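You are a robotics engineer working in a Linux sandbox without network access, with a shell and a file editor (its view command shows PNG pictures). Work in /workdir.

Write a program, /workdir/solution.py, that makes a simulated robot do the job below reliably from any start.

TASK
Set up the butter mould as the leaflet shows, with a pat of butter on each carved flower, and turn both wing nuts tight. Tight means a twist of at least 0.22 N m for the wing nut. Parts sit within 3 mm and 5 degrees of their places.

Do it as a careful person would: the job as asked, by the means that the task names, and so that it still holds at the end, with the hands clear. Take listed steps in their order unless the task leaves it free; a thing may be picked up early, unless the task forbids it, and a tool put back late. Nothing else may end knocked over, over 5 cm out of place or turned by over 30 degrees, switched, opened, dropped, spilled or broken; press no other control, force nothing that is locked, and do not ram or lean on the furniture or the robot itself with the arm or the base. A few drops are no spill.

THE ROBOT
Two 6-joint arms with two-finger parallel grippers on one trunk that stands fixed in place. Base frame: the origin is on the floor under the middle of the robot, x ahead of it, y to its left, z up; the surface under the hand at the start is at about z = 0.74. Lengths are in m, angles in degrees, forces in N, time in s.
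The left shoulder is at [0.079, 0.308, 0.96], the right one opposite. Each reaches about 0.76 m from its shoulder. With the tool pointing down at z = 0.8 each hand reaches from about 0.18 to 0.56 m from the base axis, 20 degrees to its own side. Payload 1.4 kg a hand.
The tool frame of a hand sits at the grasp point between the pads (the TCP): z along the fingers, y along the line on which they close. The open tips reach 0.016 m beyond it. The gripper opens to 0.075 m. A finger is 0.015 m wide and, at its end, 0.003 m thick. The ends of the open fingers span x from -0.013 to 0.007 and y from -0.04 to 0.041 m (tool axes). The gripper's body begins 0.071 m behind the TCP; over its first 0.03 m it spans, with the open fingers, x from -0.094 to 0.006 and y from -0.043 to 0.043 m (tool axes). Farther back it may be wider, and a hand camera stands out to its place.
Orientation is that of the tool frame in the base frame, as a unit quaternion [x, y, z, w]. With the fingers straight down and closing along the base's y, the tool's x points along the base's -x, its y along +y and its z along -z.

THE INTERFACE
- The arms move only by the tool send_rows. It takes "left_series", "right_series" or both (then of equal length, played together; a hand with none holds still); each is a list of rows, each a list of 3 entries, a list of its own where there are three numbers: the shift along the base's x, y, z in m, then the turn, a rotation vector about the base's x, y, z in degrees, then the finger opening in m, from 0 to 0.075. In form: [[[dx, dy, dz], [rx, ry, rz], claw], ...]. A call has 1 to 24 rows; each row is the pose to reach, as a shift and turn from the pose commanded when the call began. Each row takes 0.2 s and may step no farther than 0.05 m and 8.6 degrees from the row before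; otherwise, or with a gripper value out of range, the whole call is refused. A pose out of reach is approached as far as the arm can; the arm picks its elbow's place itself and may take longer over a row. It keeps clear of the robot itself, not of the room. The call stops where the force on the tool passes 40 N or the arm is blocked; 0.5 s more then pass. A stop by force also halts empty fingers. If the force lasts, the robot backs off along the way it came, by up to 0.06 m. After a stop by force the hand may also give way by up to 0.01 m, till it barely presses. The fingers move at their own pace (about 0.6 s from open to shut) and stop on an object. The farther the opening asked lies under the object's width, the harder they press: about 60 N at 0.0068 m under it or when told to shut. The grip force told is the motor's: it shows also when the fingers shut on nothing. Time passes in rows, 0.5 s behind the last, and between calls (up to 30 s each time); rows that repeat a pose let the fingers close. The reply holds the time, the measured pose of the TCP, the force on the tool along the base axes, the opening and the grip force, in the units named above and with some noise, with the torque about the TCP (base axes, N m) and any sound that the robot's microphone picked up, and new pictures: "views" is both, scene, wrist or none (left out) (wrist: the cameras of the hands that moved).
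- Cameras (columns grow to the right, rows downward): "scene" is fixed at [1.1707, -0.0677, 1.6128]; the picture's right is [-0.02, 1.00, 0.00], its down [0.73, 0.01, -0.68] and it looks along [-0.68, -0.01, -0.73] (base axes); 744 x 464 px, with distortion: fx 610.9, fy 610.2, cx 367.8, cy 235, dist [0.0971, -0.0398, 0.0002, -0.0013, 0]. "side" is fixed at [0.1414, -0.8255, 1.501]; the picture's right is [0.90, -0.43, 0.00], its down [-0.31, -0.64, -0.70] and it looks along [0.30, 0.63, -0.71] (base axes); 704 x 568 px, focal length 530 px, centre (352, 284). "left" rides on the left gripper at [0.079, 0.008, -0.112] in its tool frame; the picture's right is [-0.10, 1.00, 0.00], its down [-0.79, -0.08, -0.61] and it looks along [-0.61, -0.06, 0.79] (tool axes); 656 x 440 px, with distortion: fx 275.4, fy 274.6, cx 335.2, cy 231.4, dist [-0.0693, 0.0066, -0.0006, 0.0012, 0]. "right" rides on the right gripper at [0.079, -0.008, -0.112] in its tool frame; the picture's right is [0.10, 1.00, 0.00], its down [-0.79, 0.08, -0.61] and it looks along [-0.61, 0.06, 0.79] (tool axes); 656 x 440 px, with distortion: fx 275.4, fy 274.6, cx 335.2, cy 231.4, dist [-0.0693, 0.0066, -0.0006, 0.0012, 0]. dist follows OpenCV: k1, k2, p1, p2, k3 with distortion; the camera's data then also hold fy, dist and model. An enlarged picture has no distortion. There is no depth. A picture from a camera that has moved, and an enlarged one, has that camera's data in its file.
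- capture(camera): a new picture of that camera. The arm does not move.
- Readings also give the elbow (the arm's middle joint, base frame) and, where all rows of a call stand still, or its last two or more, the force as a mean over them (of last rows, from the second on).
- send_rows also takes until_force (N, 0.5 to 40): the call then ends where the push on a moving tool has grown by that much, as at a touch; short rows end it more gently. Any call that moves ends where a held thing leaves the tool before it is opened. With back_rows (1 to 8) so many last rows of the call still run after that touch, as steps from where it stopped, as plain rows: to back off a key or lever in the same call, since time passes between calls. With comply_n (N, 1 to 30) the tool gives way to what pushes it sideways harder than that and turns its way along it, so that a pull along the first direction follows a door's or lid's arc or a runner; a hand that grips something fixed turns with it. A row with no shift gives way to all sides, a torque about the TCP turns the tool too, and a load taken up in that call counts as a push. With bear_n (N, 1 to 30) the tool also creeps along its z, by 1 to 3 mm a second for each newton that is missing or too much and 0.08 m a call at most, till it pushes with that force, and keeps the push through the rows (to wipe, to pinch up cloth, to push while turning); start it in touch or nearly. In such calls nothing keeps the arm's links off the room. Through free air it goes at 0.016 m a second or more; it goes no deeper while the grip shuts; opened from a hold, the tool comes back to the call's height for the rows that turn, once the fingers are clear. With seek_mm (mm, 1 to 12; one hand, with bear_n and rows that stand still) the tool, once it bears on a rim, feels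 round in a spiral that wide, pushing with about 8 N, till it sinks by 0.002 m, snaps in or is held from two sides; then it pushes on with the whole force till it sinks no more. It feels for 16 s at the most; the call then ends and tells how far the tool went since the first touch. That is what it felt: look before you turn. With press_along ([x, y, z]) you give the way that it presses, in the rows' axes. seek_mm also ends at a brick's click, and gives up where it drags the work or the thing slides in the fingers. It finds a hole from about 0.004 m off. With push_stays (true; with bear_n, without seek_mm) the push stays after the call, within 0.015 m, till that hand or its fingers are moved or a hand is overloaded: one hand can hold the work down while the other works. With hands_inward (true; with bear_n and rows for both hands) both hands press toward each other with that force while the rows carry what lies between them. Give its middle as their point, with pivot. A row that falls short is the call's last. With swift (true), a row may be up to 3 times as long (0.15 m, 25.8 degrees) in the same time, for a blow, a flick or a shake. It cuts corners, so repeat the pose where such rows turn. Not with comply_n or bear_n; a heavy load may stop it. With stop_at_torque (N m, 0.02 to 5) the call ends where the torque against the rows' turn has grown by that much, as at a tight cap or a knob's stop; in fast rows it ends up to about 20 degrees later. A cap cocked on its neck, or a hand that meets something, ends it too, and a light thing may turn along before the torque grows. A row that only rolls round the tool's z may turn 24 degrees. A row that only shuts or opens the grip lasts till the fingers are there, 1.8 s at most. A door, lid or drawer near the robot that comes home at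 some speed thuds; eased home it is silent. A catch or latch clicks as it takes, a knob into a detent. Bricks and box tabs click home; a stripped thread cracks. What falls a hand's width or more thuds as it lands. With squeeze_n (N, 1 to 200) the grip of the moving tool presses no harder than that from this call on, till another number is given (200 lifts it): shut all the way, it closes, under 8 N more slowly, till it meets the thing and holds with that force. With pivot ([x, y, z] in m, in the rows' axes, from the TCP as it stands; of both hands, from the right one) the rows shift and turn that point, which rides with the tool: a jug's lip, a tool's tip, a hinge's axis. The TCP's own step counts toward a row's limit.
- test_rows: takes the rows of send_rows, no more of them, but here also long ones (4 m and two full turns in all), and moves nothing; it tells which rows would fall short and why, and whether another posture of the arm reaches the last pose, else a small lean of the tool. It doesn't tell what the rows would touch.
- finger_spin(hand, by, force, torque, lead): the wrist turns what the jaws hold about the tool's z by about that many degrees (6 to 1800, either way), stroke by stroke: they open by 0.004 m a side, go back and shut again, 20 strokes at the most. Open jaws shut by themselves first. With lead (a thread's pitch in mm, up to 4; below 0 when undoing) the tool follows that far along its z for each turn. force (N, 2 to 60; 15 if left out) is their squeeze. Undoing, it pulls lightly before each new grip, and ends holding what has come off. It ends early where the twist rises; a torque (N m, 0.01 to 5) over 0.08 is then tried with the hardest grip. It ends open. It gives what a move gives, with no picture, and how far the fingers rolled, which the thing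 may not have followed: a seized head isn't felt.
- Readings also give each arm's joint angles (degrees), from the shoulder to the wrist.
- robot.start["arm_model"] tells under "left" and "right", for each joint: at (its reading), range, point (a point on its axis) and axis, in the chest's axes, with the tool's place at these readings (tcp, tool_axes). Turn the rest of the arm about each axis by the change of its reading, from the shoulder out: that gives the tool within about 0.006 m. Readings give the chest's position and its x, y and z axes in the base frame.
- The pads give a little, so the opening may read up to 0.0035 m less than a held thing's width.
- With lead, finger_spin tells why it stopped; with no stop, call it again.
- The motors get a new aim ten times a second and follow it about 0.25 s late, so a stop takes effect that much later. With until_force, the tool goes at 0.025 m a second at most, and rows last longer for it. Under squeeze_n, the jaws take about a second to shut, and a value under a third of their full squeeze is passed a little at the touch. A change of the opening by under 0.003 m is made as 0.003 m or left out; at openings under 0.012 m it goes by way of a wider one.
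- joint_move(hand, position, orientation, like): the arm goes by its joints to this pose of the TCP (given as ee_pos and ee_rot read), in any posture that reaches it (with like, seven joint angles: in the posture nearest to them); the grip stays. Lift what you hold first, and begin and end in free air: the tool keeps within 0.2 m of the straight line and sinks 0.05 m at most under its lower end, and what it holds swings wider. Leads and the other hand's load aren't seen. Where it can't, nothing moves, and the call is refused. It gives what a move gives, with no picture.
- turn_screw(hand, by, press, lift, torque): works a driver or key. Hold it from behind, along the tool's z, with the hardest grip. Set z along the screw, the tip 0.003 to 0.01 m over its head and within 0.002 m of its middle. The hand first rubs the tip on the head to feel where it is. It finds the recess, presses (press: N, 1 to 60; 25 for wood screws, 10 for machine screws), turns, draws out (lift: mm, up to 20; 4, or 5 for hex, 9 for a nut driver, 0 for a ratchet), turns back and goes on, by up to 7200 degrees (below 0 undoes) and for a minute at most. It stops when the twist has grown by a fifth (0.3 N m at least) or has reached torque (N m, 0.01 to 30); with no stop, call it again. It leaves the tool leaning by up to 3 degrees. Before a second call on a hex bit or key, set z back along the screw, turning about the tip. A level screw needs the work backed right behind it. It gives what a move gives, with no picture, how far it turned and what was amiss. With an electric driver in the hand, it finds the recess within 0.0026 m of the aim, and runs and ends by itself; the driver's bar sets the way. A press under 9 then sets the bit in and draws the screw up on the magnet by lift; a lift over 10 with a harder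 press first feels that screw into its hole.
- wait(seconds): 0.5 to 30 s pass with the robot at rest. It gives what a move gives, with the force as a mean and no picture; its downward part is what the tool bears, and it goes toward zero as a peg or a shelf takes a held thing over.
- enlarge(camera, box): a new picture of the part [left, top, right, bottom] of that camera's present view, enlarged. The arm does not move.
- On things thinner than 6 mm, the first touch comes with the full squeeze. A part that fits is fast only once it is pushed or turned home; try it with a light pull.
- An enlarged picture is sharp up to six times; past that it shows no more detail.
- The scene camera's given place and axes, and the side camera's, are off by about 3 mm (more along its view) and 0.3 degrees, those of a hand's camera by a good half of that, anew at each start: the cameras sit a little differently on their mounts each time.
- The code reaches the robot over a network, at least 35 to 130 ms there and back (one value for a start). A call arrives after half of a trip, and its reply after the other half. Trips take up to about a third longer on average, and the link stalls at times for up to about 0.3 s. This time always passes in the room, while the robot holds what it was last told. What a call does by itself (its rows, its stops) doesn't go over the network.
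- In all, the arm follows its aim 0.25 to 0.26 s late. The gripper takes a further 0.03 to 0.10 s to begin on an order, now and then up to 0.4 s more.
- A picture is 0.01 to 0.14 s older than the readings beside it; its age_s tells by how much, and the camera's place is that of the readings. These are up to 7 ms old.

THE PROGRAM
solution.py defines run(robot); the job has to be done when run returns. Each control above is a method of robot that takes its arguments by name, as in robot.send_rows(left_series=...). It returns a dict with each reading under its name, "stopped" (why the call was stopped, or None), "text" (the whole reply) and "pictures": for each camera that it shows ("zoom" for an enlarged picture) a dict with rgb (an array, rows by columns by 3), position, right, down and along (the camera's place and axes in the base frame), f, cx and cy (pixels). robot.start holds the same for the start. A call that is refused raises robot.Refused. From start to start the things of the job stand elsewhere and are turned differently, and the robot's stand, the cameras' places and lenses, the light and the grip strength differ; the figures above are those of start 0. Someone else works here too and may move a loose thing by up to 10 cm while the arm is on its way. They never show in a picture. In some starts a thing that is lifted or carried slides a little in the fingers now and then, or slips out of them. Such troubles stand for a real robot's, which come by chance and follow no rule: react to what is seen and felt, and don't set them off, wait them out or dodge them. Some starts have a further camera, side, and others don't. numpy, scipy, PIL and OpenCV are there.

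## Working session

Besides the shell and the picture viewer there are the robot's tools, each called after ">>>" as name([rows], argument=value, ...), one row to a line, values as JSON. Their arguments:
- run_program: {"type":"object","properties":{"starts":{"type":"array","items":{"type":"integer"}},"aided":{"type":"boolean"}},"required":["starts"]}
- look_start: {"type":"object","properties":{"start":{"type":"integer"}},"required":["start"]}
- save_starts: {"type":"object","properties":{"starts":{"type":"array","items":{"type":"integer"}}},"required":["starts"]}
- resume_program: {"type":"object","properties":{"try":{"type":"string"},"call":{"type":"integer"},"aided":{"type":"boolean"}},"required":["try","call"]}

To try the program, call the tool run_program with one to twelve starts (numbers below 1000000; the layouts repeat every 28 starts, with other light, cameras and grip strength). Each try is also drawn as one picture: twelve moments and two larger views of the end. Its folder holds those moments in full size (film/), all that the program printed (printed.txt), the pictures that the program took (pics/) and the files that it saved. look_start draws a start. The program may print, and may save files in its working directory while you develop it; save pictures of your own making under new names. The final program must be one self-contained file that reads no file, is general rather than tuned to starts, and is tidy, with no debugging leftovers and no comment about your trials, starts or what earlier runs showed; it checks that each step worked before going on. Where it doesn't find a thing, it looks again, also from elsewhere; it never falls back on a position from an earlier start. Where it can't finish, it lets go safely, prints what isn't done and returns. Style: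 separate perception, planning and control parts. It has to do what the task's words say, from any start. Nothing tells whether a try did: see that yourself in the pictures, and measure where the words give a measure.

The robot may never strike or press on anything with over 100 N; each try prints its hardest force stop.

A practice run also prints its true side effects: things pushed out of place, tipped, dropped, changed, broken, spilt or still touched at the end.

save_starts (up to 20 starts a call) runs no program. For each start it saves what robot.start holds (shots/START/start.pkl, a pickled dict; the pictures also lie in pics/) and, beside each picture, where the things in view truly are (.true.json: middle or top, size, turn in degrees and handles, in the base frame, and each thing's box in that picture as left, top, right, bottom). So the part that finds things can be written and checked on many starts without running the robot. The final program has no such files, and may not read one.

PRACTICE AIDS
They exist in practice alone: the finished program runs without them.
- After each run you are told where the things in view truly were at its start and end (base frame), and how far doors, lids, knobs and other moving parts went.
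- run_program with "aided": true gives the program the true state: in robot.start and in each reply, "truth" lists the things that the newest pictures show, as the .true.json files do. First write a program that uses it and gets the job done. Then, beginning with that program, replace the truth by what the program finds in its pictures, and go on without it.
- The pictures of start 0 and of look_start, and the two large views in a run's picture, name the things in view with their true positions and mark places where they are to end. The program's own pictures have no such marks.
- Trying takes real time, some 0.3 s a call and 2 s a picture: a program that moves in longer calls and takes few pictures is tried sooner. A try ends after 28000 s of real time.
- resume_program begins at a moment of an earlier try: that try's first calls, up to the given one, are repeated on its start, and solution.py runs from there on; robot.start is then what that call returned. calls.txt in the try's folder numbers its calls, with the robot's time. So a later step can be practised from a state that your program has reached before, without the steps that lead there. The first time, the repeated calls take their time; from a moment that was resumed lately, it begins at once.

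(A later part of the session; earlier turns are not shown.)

View /workdir/runs/003_start1/pics/001_zoom.png

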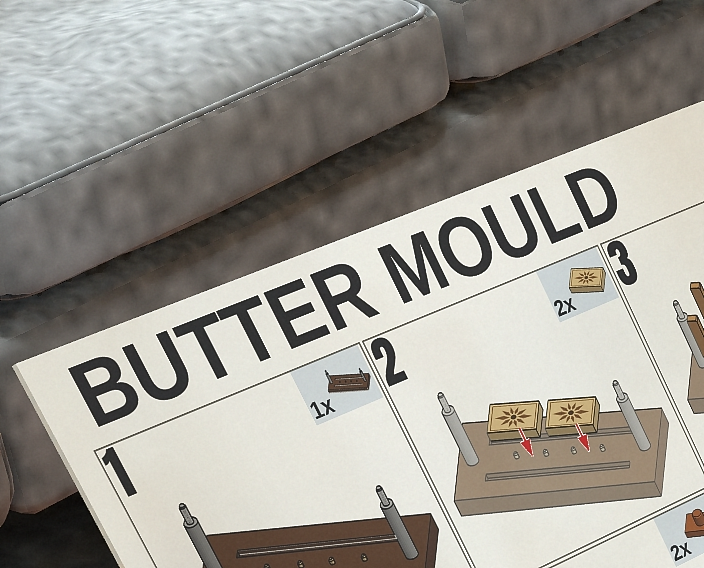

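View /workdir/runs/003_start1/pics/002_zoom.png

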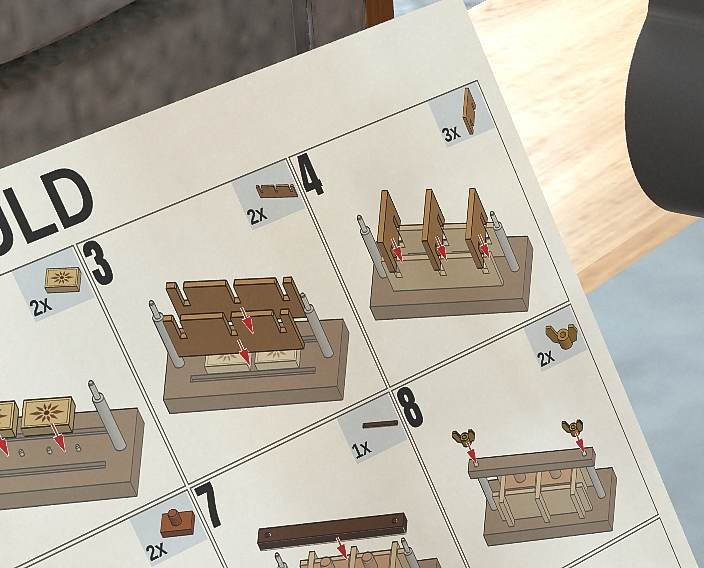

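View /workdir/runs/003_start1/pics/003_zoom.png

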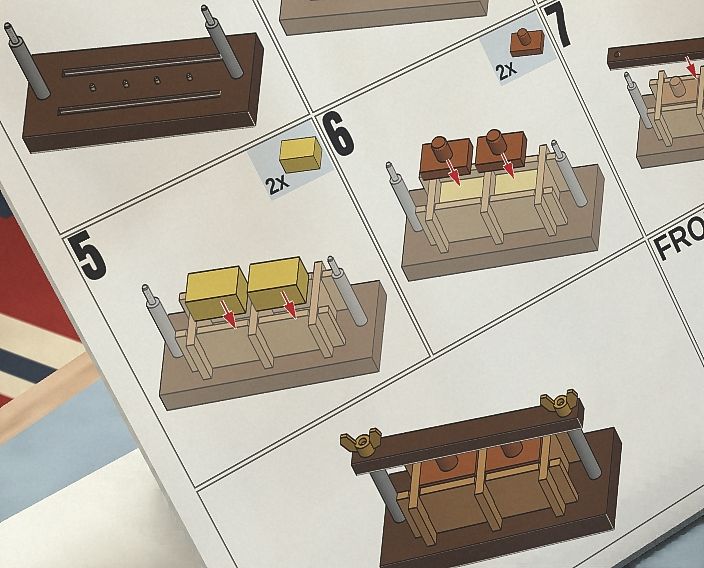

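View /workdir/runs/003_start1/pics/004_zoom.png

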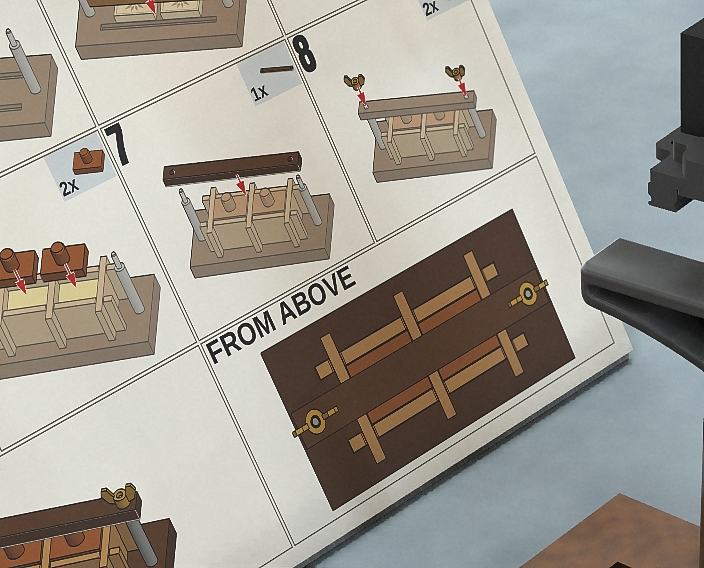

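View /workdir/runs/003_start1/pics/005_zoom.png

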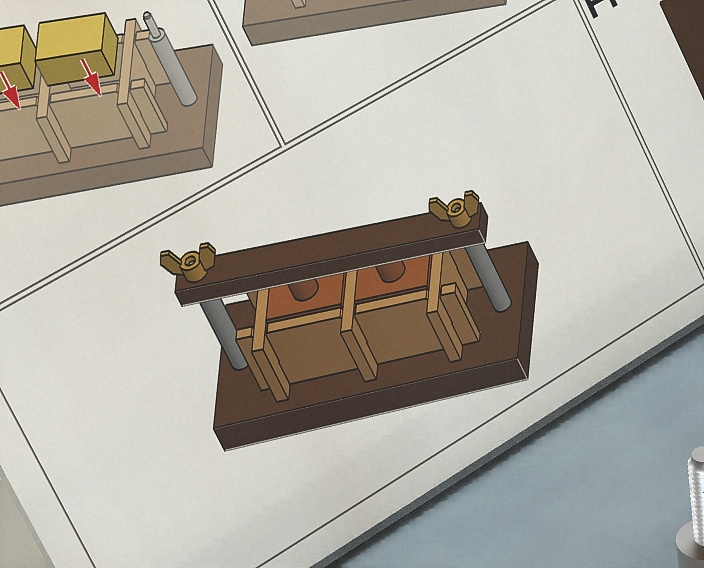

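View /workdir/runs/003_start1/pics/006_zoom.png

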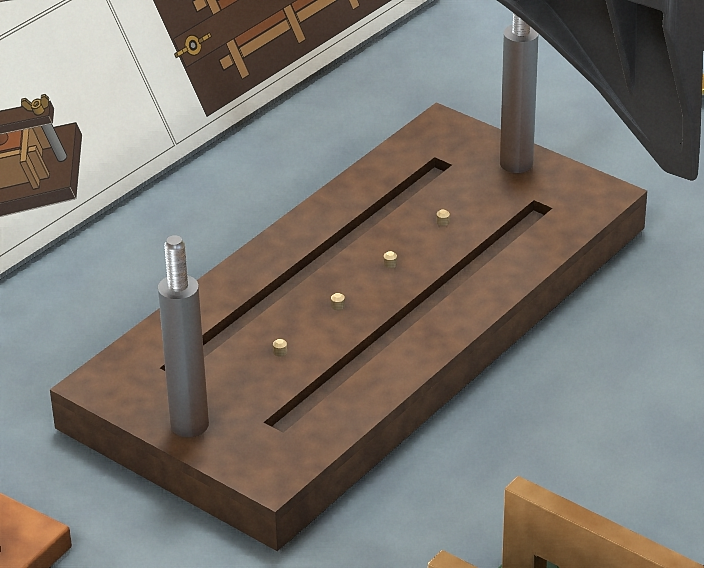

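View /workdir/runs/003_start1/pics/007_zoom.png

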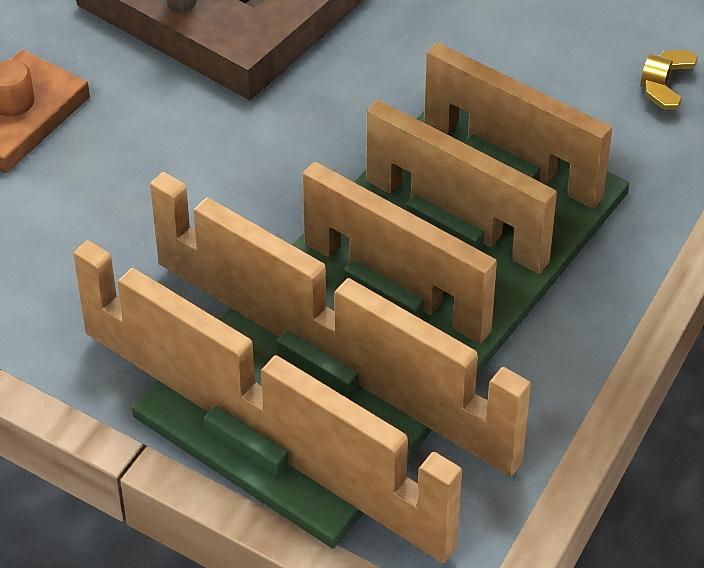

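View /workdir/runs/003_start1/pics/008_zoom.png

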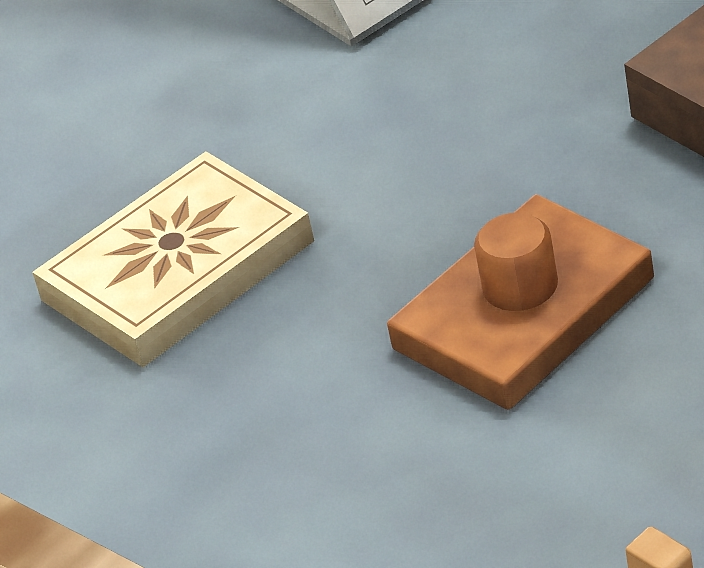

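View /workdir/runs/003_start1/pics/009_zoom.png

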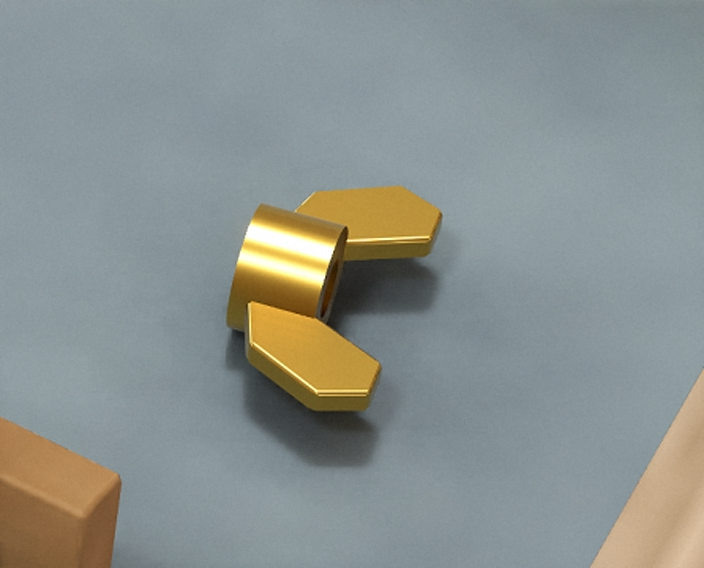

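View /workdir/runs/003_start1/film.png

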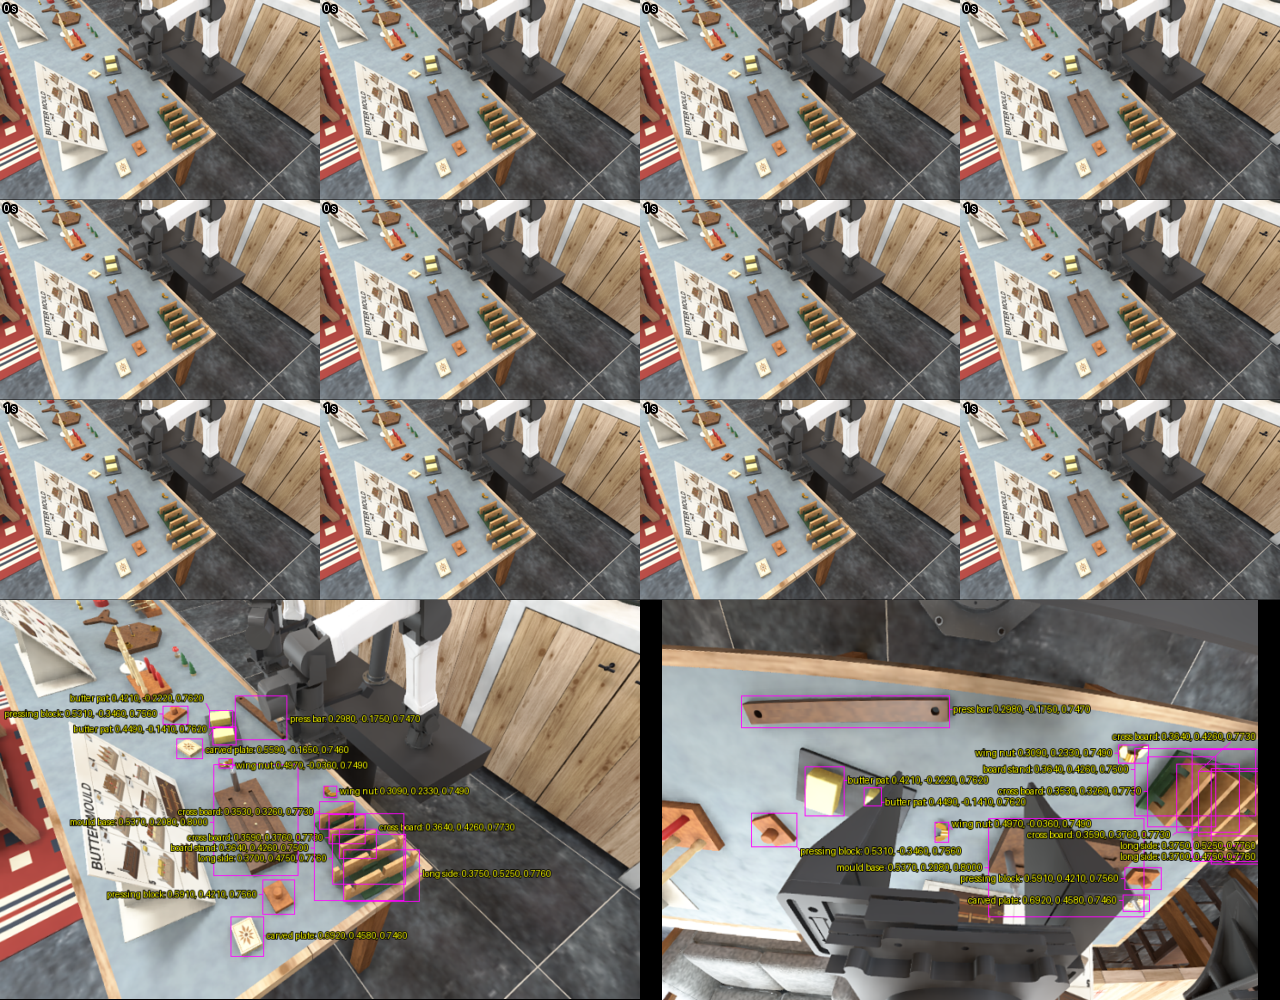

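```bash
cd /workdir; cat > lay.py <<'EOF'
import json,glob,pickle,numpy as np,sys
def truth(s):
    th={}
    for f in sorted(glob.glob(f'shots/{s}/pics/*.true.json')):
        for t in json.load(open(f))['things']:
            th[(t['name'],tuple(t['centre']))]=t
    return list(th.values())
if __name__=='__main__':
  for s in range(20):
    d=pickle.load(open(f'shots/{s}/start.pkl','rb'))
    print('==',s,'cams',list(d['pictures']), 'scene',d['pictures']['scene']['position'], d['pictures']['scene']['f'], d['pictures']['scene']['rgb'].shape,'hand f',d['pictures']['left']['f'],d['pictures']['left']['rgb'].shape,'chest',d['chest position'], d['left_ee_pos'], d['right_ee_pos'])
    th=sorted(truth(s),key=lambda t:t['name'])
    print('; '.join(f"{t['name']} {t['centre'][0]:.2f},{t['centre'][1]:.2f},{t['centre'][2]:.3f} y{t['yaw']:.0f}"+(f" t{t['tilt']}" if t['tilt'] else '') for t in th if t['name'] not in('cross board','long side')))
EOF
python3 lay.py; python3 - <<'EOF'
import sys; sys.path.insert(0,'/workdir')
from lay import *
S={}
for s in range(20):
    for t in truth(s): S.setdefault(t['name'],set()).add(tuple(t['size']))
print(S)
EOF
```

```text
== 0 cams ['scene', 'right', 'left', 'side'] scene [ 1.1707 -0.0677  1.6128] 610.9 (464, 744, 3) hand f 275.4 (440, 656, 3) chest [-0.0001, -0.0001, 0.9601] [0.2938, 0.4139, 0.9896] [0.3442, -0.2808, 0.9646]
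butter pat 0.38,-0.38,0.762 y6; butter pat 0.39,-0.46,0.762 y6; butter slate 0.38,-0.42,0.744 y-84; carved plate 0.69,0.13,0.746 y-144; carved plate 0.59,-0.40,0.746 y141; mould base 0.47,-0.09,0.800 y-92; press bar 0.29,-0.42,0.747 y-93; pressing block 0.34,0.03,0.756 y16; pressing block 0.35,-0.09,0.756 y-159; wing nut 0.58,0.01,0.749 y-137 t90; wing nut 0.63,-0.22,0.749 y76 t90
== 1 cams ['scene', 'right', 'left', 'side'] scene [0.7357 0.7802 1.5531] 434.9 (464, 744, 3) hand f 275.4 (440, 656, 3) chest [0.0001, -0.0, 0.96] [0.3469, 0.2713, 0.9698] [0.2711, -0.0247, 0.9694]
board stand 0.36,0.43,0.750 y-96; butter pat 0.45,-0.14,0.762 y-19; butter pat 0.42,-0.22,0.762 y-19; carved plate 0.69,0.46,0.746 y-97; carved plate 0.56,-0.17,0.746 y-73; mould base 0.54,0.21,0.800 y-97; press bar 0.30,-0.17,0.747 y-84; pressing block 0.59,0.42,0.756 y87; pressing block 0.53,-0.35,0.756 y23; wing nut 0.31,0.23,0.749 y-83 t90; wing nut 0.50,-0.04,0.749 y0 t90
== 2 cams ['scene', 'right', 'left', 'side'] scene [0.9826 0.298  1.7092] 470.7 (464, 744, 3) hand f 275.4 (440, 656, 3) chest [-0.0, -0.0001, 0.9598] [0.2032, 0.5178, 0.9693] [0.2718, -0.027, 0.997]
board stand 0.34,0.44,0.750 y-89; butter pat 0.46,-0.02,0.762 y3; butter pat 0.46,-0.10,0.762 y3; carved plate 0.65,0.50,0.746 y153; carved plate 0.54,-0.29,0.746 y-170; mould base 0.38,0.16,0.800 y9; press bar 0.29,-0.14,0.747 y-77; pressing block 0.49,0.39,0.756 y-153; pressing block 0.40,-0.23,0.756 y81; wing nut 0.24,0.32,0.749 y54 t90; wing nut 0.47,0.29,0.749 y-84 t90
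== 3 cams ['scene', 'right', 'left', 'side'] scene [0.9385 0.5559 1.5245] 514.3 (464, 744, 3) hand f 275.4 (440, 656, 3) chest [-0.0, 0.0001, 0.9599] [0.3066, 0.1306, 1.0034] [0.3208, -0.0883, 0.9641]
board stand 0.36,0.31,0.750 y-99; butter pat 0.37,-0.29,0.762 y-1; butter pat 0.36,-0.37,0.762 y-1; carved plate 0.54,0.42,0.746 y-51; carved plate 0.52,-0.24,0.746 y33; mould base 0.48,-0.01,0.800 y-87; press bar 0.26,-0.28,0.747 y-98; pressing block 0.53,0.28,0.756 y-10; pressing block 0.59,-0.49,0.756 y-109; wing nut 0.36,0.01,0.749 y55 t90; wing nut 0.28,0.02,0.749 y-166 t90
== 4 cams ['scene', 'right', 'left', 'side'] scene [0.3131 0.9706 1.5223] 435.4 (464, 744, 3) hand f 275.4 (440, 656, 3) chest [-0.0, -0.0, 0.9601] [0.1868, 0.5271, 0.9691] [0.2731, 0.0076, 0.9687]
butter pat 0.30,-0.03,0.762 y1; butter pat 0.30,-0.12,0.762 y1; butter slate 0.30,-0.07,0.744 y-89; carved plate 0.45,0.40,0.746 y-159; carved plate 0.63,-0.12,0.746 y30; mould base 0.37,0.20,0.800 y-176; press bar 0.36,-0.24,0.747 y-23; pressing block 0.43,0.50,0.756 y-49; pressing block 0.48,0.04,0.756 y157; wing nut 0.21,0.36,0.749 y174 t90; wing nut 0.18,0.49,0.749 y72 t90
== 5 cams ['scene', 'right', 'left', 'side'] scene [1.0242 0.3681 1.5274] 516.0 (464, 744, 3) hand f 275.4 (440, 656, 3) chest [0.0001, -0.0001, 0.9599] [0.3386, 0.2021, 0.9697] [0.3138, -0.1121, 0.9696]
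butter pat 0.37,-0.20,0.762 y-15; butter pat 0.34,-0.28,0.762 y-15; butter slate 0.35,-0.24,0.744 y-105; carved plate 0.56,0.34,0.746 y-38; carved plate 0.38,-0.39,0.746 y-179; mould base 0.48,0.09,0.800 y94; press bar 0.24,-0.26,0.747 y-83; pressing block 0.44,0.35,0.756 y-147; pressing block 0.53,-0.28,0.756 y-74; wing nut 0.47,-0.12,0.749 y-59 t90; wing nut 0.23,0.04,0.749 y-133 t90
== 6 cams ['scene', 'right', 'left', 'side'] scene [1.0776 0.0145 1.6593] 593.0 (464, 744, 3) hand f 275.4 (440, 656, 3) chest [-0.0, -0.0002, 0.9599] [0.2408, 0.4871, 0.9616] [0.2522, -0.1021, 1.0223]
board stand 0.36,0.38,0.750 y-93; butter pat 0.39,-0.16,0.762 y5; butter pat 0.40,-0.24,0.762 y5; carved plate 0.67,0.41,0.746 y-168; carved plate 0.59,-0.31,0.746 y120; mould base 0.52,0.10,0.800 y-87; press bar 0.51,-0.32,0.747 y91; pressing block 0.54,0.33,0.756 y-148; pressing block 0.36,0.06,0.756 y-97; wing nut 0.29,0.05,0.749 y113 t90; wing nut 0.34,0.15,0.749 y-172 t90
== 7 cams ['scene', 'right', 'left', 'side'] scene [ 0.009  -1.2011  1.5568] 617.0 (464, 744, 3) hand f 275.4 (440, 656, 3) chest [0.0001, -0.0, 0.9601] [0.2664, 0.0574, 0.9657] [0.2917, -0.162, 1.0054]
board stand 0.36,0.24,0.750 y-88; butter pat 0.48,-0.29,0.762 y-8; butter pat 0.47,-0.38,0.762 y-8; carved plate 0.66,0.26,0.746 y163; carved plate 0.40,-0.52,0.746 y-35; mould base 0.53,-0.04,0.800 y-81; press bar 0.35,-0.27,0.747 y88; pressing block 0.34,0.00,0.756 y1; pressing block 0.63,-0.43,0.756 y91; wing nut 0.38,0.06,0.749 y13 t90; wing nut 0.35,-0.08,0.749 y-170 t90
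== 8 cams ['scene', 'right', 'left', 'side'] scene [0.9051 0.5101 1.5725] 493.8 (464, 744, 3) hand f 275.4 (440, 656, 3) chest [0.0002, -0.0001, 0.9599] [0.2887, 0.169, 1.0021] [0.2777, -0.4414, 0.9683]
butter pat 0.39,-0.23,0.762 y-4; butter pat 0.39,-0.31,0.762 y-4; carved plate 0.58,0.38,0.746 y-72; carved plate 0.65,-0.33,0.746 y-172; little fir 0.38,-0.59,0.767 y-90; mould base 0.54,0.11,0.800 y80; press bar 0.29,-0.30,0.747 y-91; pressing block 0.37,0.05,0.756 y-65; pressing block 0.49,-0.09,0.756 y104; wing nut 0.40,-0.05,0.749 y71 t90; wing nut 0.59,-0.10,0.749 y91 t90
== 9 cams ['scene', 'right', 'left', 'side'] scene [0.8503 0.7191 1.4059] 426.9 (464, 744, 3) hand f 275.4 (440, 656, 3) chest [-0.0, -0.0, 0.96] [0.2683, 0.4556, 0.9638] [0.3093, -0.1309, 0.9665]
board stand 0.36,0.30,0.750 y-91; butter pat 0.43,-0.23,0.762 y-6; butter pat 0.42,-0.32,0.762 y-6; carved plate 0.51,0.24,0.746 y38; carved plate 0.41,-0.45,0.746 y-161; mould base 0.46,-0.02,0.800 y-81; press bar 0.28,-0.16,0.747 y-85; pressing block 0.67,0.36,0.756 y-72; pressing block 0.59,-0.33,0.756 y78; wing nut 0.62,-0.12,0.749 y-74 t90; wing nut 0.27,0.11,0.749 y92 t90
== 10 cams ['scene', 'right', 'left', 'side'] scene [ 0.9232 -0.7796  1.8511] 558.4 (464, 744, 3) hand f 275.4 (440, 656, 3) chest [-0.0001, 0.0001, 0.9598] [0.2981, 0.1506, 0.9651] [0.2656, -0.0687, 0.9909]
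board stand 0.39,0.35,0.750 y-83; butter pat 0.40,-0.21,0.762 y2; butter pat 0.40,-0.30,0.762 y2; carved plate 0.53,0.37,0.746 y-21; carved plate 0.71,-0.36,0.746 y-66; mould base 0.48,0.05,0.800 y-86; press bar 0.28,-0.26,0.747 y-93; pressing block 0.51,0.25,0.756 y58; pressing block 0.53,-0.19,0.756 y-116; wing nut 0.31,0.10,0.749 y132 t90; wing nut 0.34,0.01,0.749 y-174 t90
== 11 cams ['scene', 'right', 'left', 'side'] scene [ 1.1713 -0.2225  1.6101] 605.8 (464, 744, 3) hand f 275.4 (440, 656, 3) chest [-0.0, -0.0, 0.96] [0.3215, 0.0899, 0.965] [0.3074, -0.1283, 0.9647]
butter pat 0.50,-0.25,0.762 y-1; butter pat 0.49,-0.33,0.762 y-1; butter slate 0.50,-0.29,0.744 y-91; carved plate 0.76,0.21,0.746 y12; carved plate 0.43,-0.46,0.746 y98; mould base 0.60,-0.02,0.800 y-87; press bar 0.32,-0.24,0.747 y-90; pressing block 0.59,0.24,0.756 y-105; pressing block 0.63,-0.46,0.756 y-46; wing nut 0.41,0.10,0.749 y52 t90; wing nut 0.47,0.04,0.749 y3 t90
== 12 cams ['scene', 'right', 'left', 'side'] scene [ 0.7844 -0.6916  1.4871] 419.6 (464, 744, 3) hand f 275.4 (440, 656, 3) chest [0.0001, -0.0001, 0.9599] [0.3499, 0.1877, 0.9708] [0.2674, -0.4532, 1.0102]
board stand 0.31,0.26,0.750 y-90; butter pat 0.33,-0.20,0.762 y-3; butter pat 0.32,-0.29,0.762 y-3; carved plate 0.55,0.36,0.746 y-59; carved plate 0.65,-0.41,0.746 y-20; mould base 0.48,0.11,0.800 y96; press bar 0.22,-0.32,0.747 y-85; pressing block 0.65,0.23,0.756 y-160; pressing block 0.53,-0.34,0.756 y-168; wing nut 0.42,-0.28,0.749 y133 t90; wing nut 0.28,0.09,0.749 y88 t90
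== 13 cams ['scene', 'right', 'left', 'side'] scene [1.0666 0.518  1.5112] 506.2 (464, 744, 3) hand f 275.4 (440, 656, 3) chest [-0.0001, -0.0, 0.9598] [0.2716, 0.4546, 1.0198] [0.2548, -0.4774, 0.9689]
butter pat 0.53,-0.25,0.762 y16; butter pat 0.55,-0.34,0.762 y16; carved plate 0.68,0.32,0.746 y-76; carved plate 0.65,-0.47,0.746 y83; little fir 0.48,-0.64,0.767 y-90; mould base 0.64,0.00,0.800 y-86; press bar 0.41,-0.34,0.747 y-79; pressing block 0.49,-0.06,0.756 y119; pressing block 0.67,-0.34,0.756 y-123; wing nut 0.40,0.28,0.749 y141 t90; wing nut 0.39,-0.01,0.749 y-177 t90
== 14 cams ['scene', 'right', 'left', 'side'] scene [1.1537 0.3011 1.9708] 617.0 (464, 744, 3) hand f 275.4 (440, 656, 3) chest [0.0, 0.0, 0.96] [0.3217, 0.0861, 0.9653] [0.297, -0.153, 1.0084]
board stand 0.38,0.26,0.750 y-85; butter pat 0.41,-0.30,0.762 y-12; butter pat 0.40,-0.39,0.762 y-12; carved plate 0.60,0.34,0.746 y31; carved plate 0.54,-0.39,0.746 y-53; mould base 0.47,-0.08,0.800 y-83; press bar 0.28,-0.40,0.747 y-92; pressing block 0.53,0.24,0.756 y52; pressing block 0.68,-0.26,0.756 y142; wing nut 0.60,-0.08,0.749 y116 t90; wing nut 0.32,0.05,0.749 y-156 t90
== 15 cams ['scene', 'right', 'left', 'side'] scene [0.86   0.4236 1.7156] 422.7 (464, 744, 3) hand f 275.4 (440, 656, 3) chest [0.0001, 0.0001, 0.9598] [0.2906, 0.1626, 0.9981] [0.2843, -0.43, 1.0099]
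butter pat 0.38,-0.23,0.762 y7; butter pat 0.39,-0.32,0.762 y7; carved plate 0.73,0.36,0.746 y50; carved plate 0.57,-0.34,0.746 y-64; little fir 0.38,-0.59,0.767 y-90; mould base 0.46,0.14,0.800 y177; press bar 0.29,-0.22,0.747 y-88; pressing block 0.59,0.31,0.756 y127; pressing block 0.49,-0.12,0.756 y158; wing nut 0.49,-0.04,0.749 y-96 t90; wing nut 0.41,-0.12,0.749 y-148 t90
== 16 cams ['scene', 'right', 'left', 'side'] scene [1.0287 0.2245 1.6964] 575.6 (464, 744, 3) hand f 275.4 (440, 656, 3) chest [-0.0, -0.0001, 0.9598] [0.2819, 0.432, 0.9676] [0.2956, -0.1554, 0.9697]
butter pat 0.40,-0.29,0.762 y1; butter pat 0.40,-0.38,0.762 y1; butter slate 0.40,-0.33,0.744 y-89; carved plate 0.53,0.17,0.746 y-93; carved plate 0.59,-0.37,0.746 y-133; mould base 0.51,-0.06,0.800 y-90; press bar 0.29,-0.33,0.747 y-85; pressing block 0.61,0.27,0.756 y173; pressing block 0.76,-0.42,0.756 y-59; wing nut 0.37,-0.05,0.749 y178 t90; wing nut 0.33,0.01,0.749 y35 t90
== 17 cams ['scene', 'right', 'left', 'side'] scene [0.1685 0.8216 1.4038] 504.2 (464, 744, 3) hand f 275.4 (440, 656, 3) chest [0.0, 0.0, 0.96] [0.3584, 0.2252, 0.9697] [0.2608, -0.0823, 1.0007]
board stand 0.42,0.33,0.750 y-100; butter pat 0.44,-0.21,0.762 y2; butter pat 0.44,-0.29,0.762 y2; carved plate 0.61,0.45,0.746 y-49; carved plate 0.75,-0.19,0.746 y-73; mould base 0.49,-0.03,0.803 y95 t1; press bar 0.35,-0.32,0.747 y87; pressing block 0.56,0.30,0.756 y-91; pressing block 0.56,-0.25,0.756 y-67; wing nut 0.57,0.21,0.749 y-65 t90; wing nut 0.37,0.03,0.749 y128 t90
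== 18 cams ['scene', 'right', 'left', 'side'] scene [1.3086 0.2411 1.4424] 544.8 (464, 744, 3) hand f 275.4 (440, 656, 3) chest [-0.0, -0.0, 0.96] [0.2509, 0.481, 0.9636] [0.3196, -0.0943, 0.9645]
butter pat 0.46,-0.18,0.762 y-6; butter pat 0.45,-0.27,0.762 y-6; butter slate 0.46,-0.22,0.744 y-96; carved plate 0.76,0.39,0.746 y-94; carved plate 0.47,-0.38,0.746 y41; mould base 0.51,0.04,0.800 y-89; press bar 0.35,-0.21,0.747 y95; pressing block 0.39,0.15,0.756 y-139; pressing block 0.69,-0.34,0.756 y83; wing nut 0.37,-0.01,0.749 y-106 t90; wing nut 0.69,-0.21,0.749 y127 t90
== 19 cams ['scene', 'right', 'left', 'side'] scene [1.1727 0.1649 1.9974] 617.0 (464, 744, 3) hand f 275.4 (440, 656, 3) chest [0.0001, -0.0002, 0.9601] [0.2421, 0.4795, 1.0189] [0.3213, -0.0936, 0.9695]
butter pat 0.28,-0.14,0.762 y21; butter pat 0.31,-0.22,0.762 y21; butter slate 0.29,-0.18,0.744 y-69; carved plate 0.66,0.39,0.746 y-96; carved plate 0.65,-0.23,0.746 y-180; mould base 0.41,0.06,0.800 y150; press bar 0.45,-0.38,0.747 y-168; pressing block 0.57,0.25,0.756 y81; pressing block 0.47,-0.16,0.756 y175; wing nut 0.24,0.30,0.749 y-111 t90; wing nut 0.27,0.23,0.749 y-65 t90
{'mould base': {(0.274, 0.124, 0.12)}, 'long side': {(0.196, 0.01, 0.056)}, 'cross board': {(0.1, 0.01, 0.05)}, 'carved plate': {(0.066, 0.046, 0.012)}, 'butter pat': {(0.064, 0.044, 0.028)}, 'pressing block': {(0.066, 0.046, 0.032)}, 'press bar': {(0.27, 0.028, 0.014)}, 'wing nut': {(0.046, 0.018, 0.023)}, 'butter slate': {(0.18, 0.1, 0.008)}, 'board stand': {(0.244, 0.11, 0.02)}, 'little fir': {(0.024, 0.024, 0.054)}}
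```

```bash
cd /workdir; mkdir -p v; cat > mont.py <<'EOF'
import sys
from PIL import Image, ImageDraw
def montage(files,out,cols=3,w=None,labels=None):
    ims=[Image.open(f).convert('RGB') if isinstance(f,str) else Image.fromarray(f) for f in files]
    if w: ims=[i.resize((w,int(i.height*w/i.width)),Image.LANCZOS) for i in ims]
    W=max(i.width for i in ims);H=max(i.height for i in ims)
    rows=(len(ims)+cols-1)//cols
    M=Image.new('RGB',(W*cols,H*rows))
    for k,i in enumerate(ims):
        M.paste(i,((k%cols)*W,(k//cols)*H))
        lab=labels[k] if labels else (files[k][-40:] if isinstance(files[k],str) else str(k))
        d=ImageDraw.Draw(M); d.rectangle([(k%cols)*W,(k//cols)*H,(k%cols)*W+6*len(lab)+4,(k//cols)*H+12],fill=(0,0,0)); d.text(((k%cols)*W+2,(k//cols)*H),lab,fill=(255,255,0))
    M.save(out)
if __name__=='__main__':
    montage(sys.argv[4:],sys.argv[1],int(sys.argv[2]),int(sys.argv[3]) or None)
EOF
python3 mont.py v/a.png 3 620 shots/{2,3,4,5,6,7,8,9,10}/pics/000_scene.png;python3 mont.py v/b.png 3 620 shots/{11,12,13,14,15,16,17,18,19}/pics/000_scene.png
```

```text
(no output)
```

View /workdir/v/a.png

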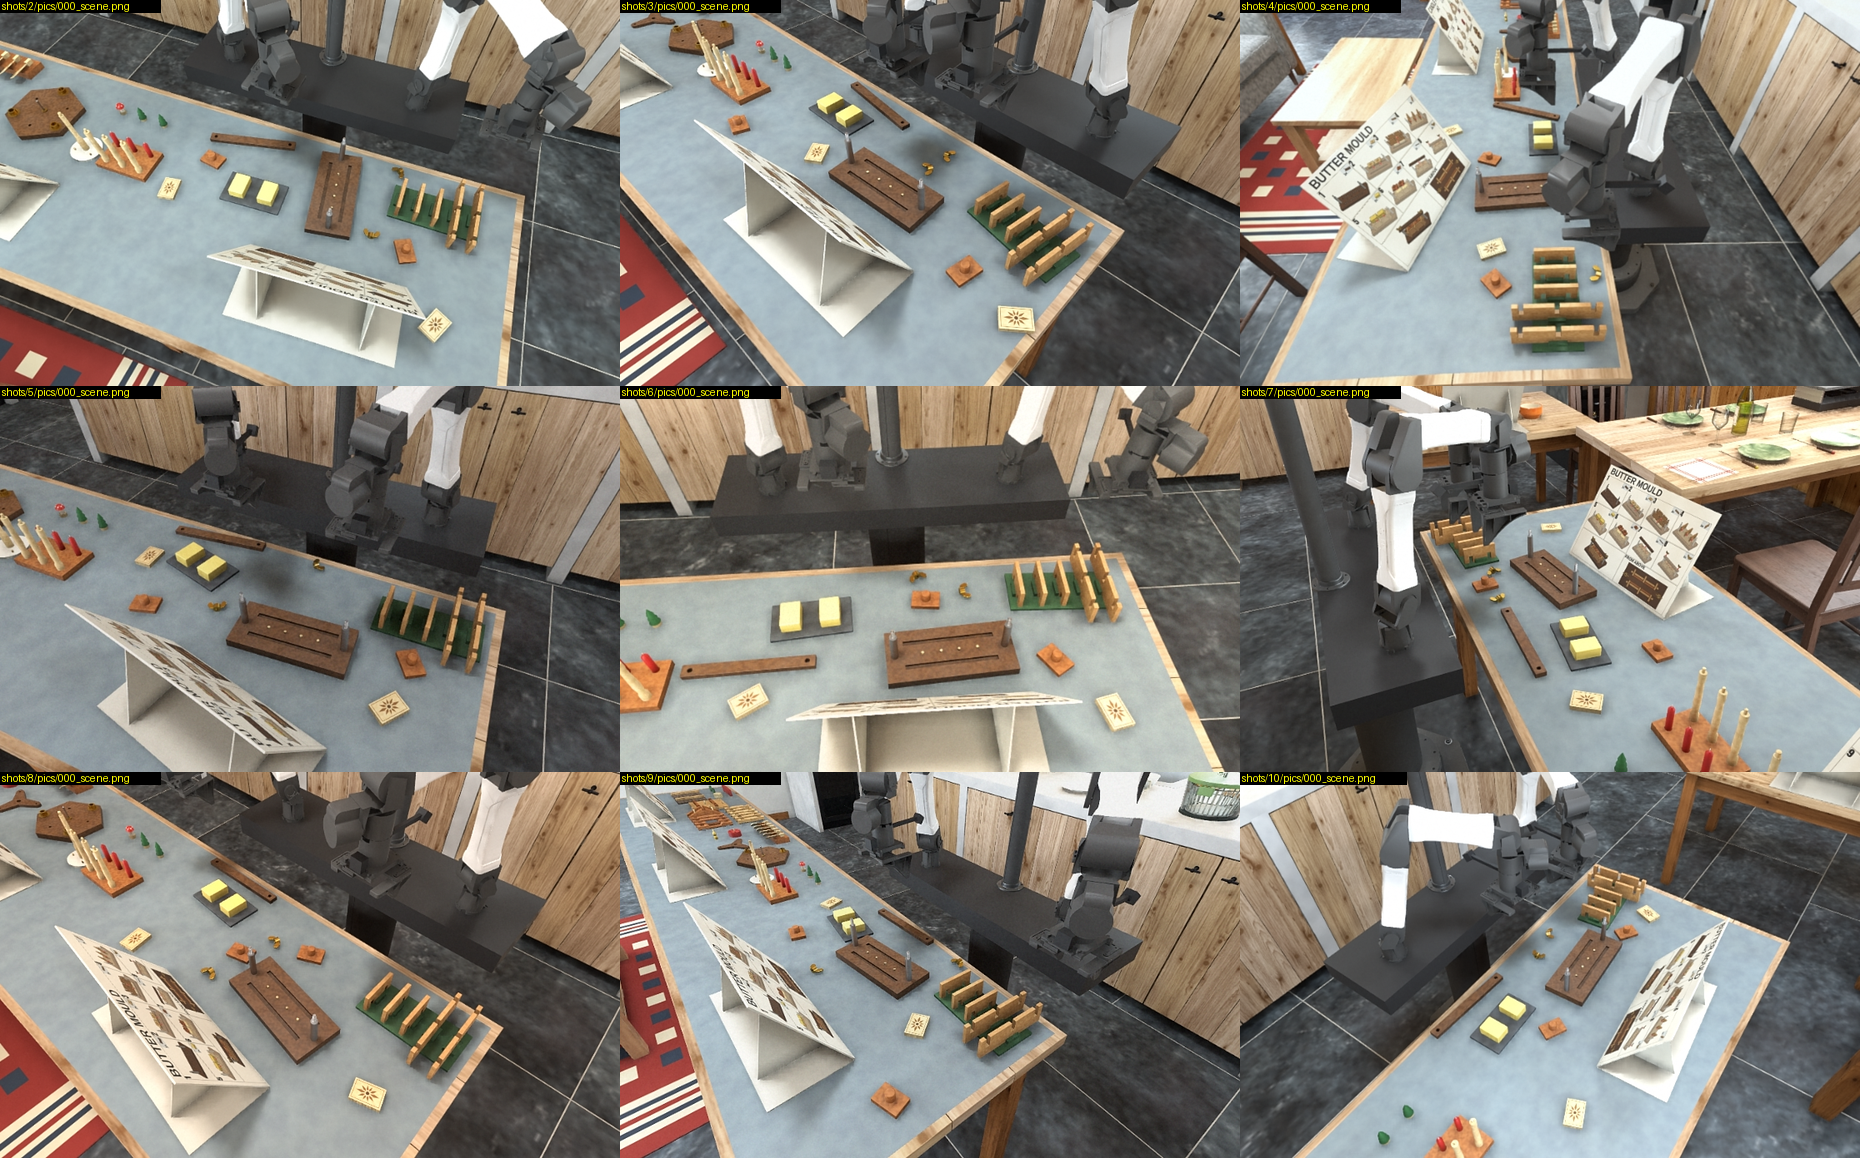

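View /workdir/v/b.png

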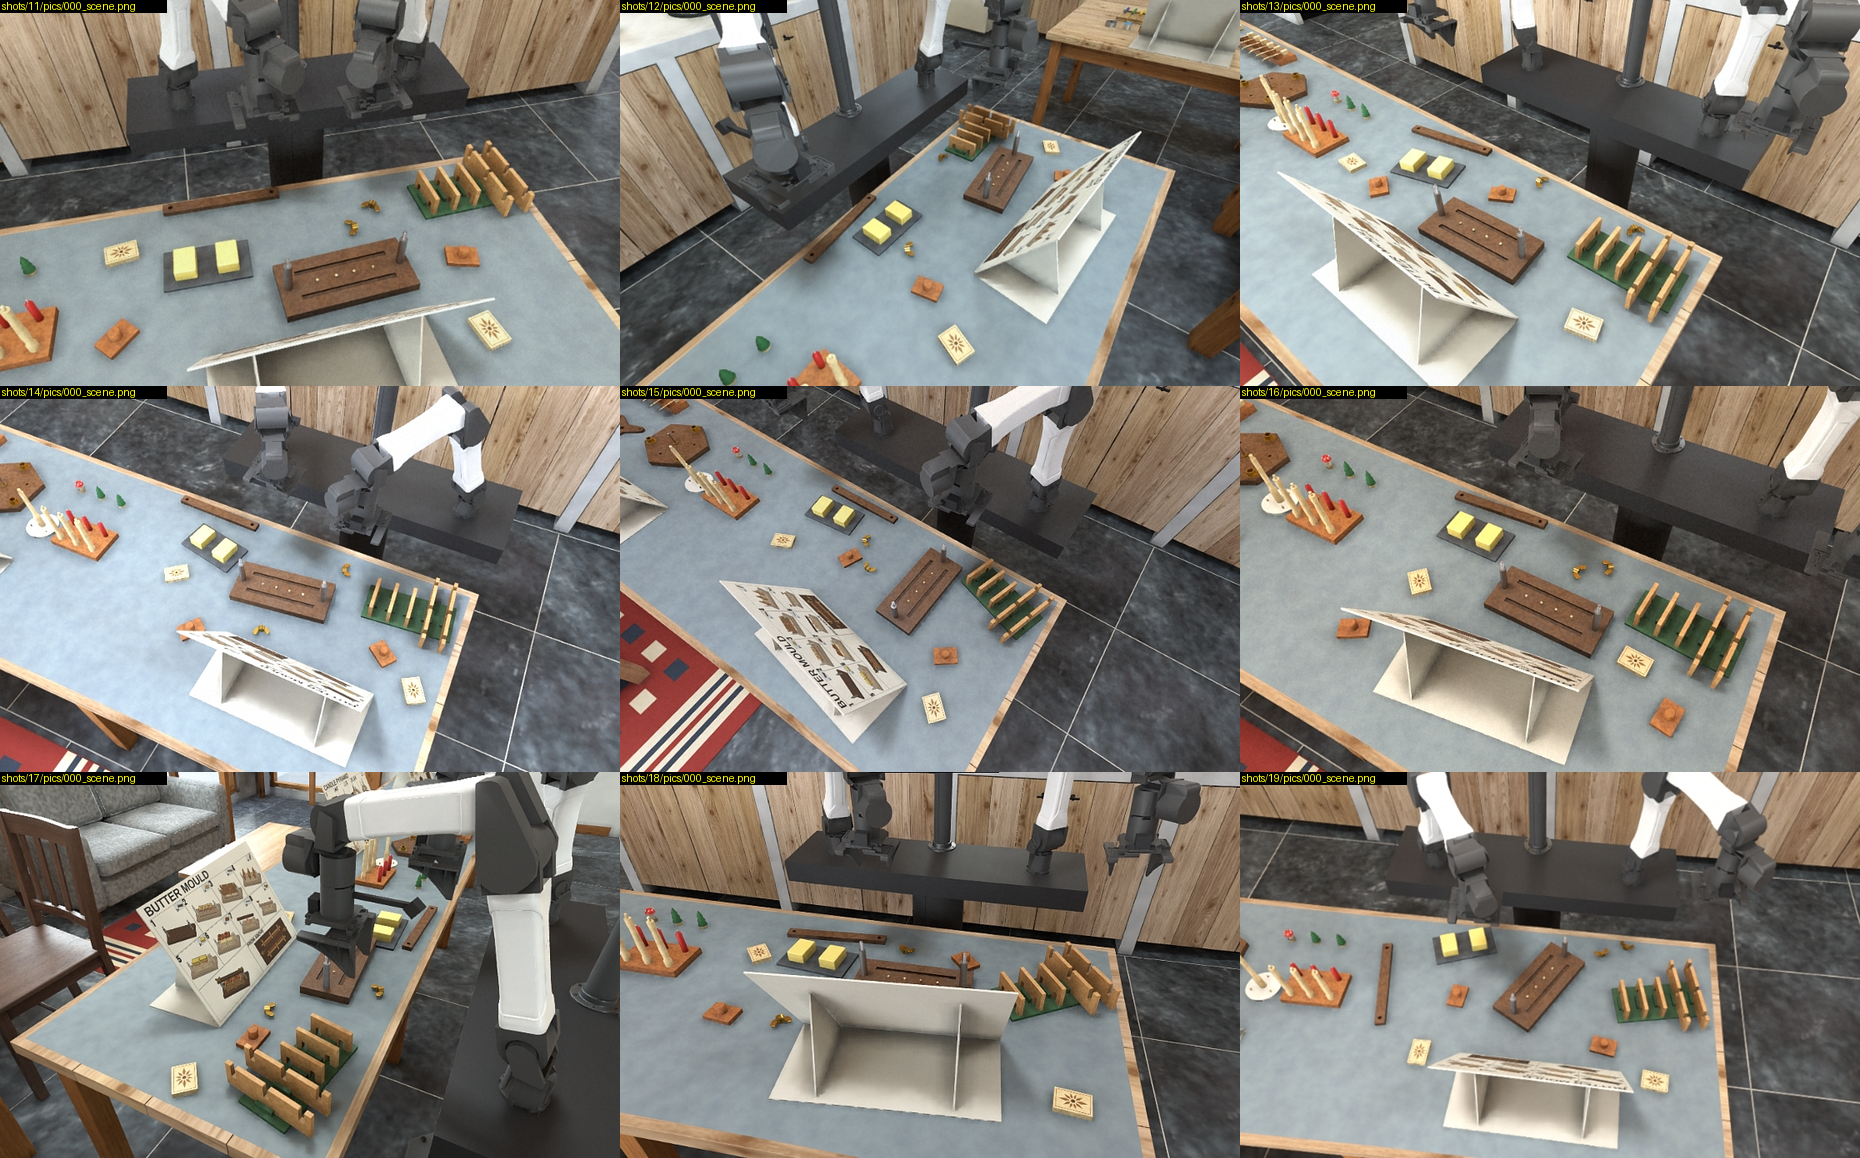

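```bash
cd /workdir; cat > solution.py <<'EOF'
import numpy as np, os, sys, time
def run(robot):
    print(os.getcwd(), os.cpu_count(), os.path.exists('/workdir/lay.py'))
    t=time.time(); a=np.random.rand(600,600); 
    for i in range(10): a@a
    print('mm',time.time()-t)
    print([k for k in robot.start])
    print(robot.start['truth'] if 'truth' in robot.start else None)
    t=time.time()
    r=robot.send_rows(left_series=[[[0.02*(i+1),0,0],[0,0,0],0.075] for i in range(3)])
    print(time.time()-t, r)
    t=time.time()
    r=robot.test_rows(left_series=[[[0.4,0,-0.1],[0,0,0],0.075]])
    print(time.time()-t, r)
    t=time.time()
    r=robot.capture(camera='left'); r['pictures']['left'].pop('rgb'); r.pop('truth',None)
    print(time.time()-t, r)
    t=time.time()
    r=robot.wait(seconds=1)
    print(time.time()-t, r)
    t=time.time()
    r=robot.send_rows(left_series=[[[0,0,0],[0,0,0],0.0]],views='wrist'); r['pictures']['left'].pop('rgb'); r.pop('truth',None)
    print(time.time()-t, r)
EOF
```

```text
(no output)
```

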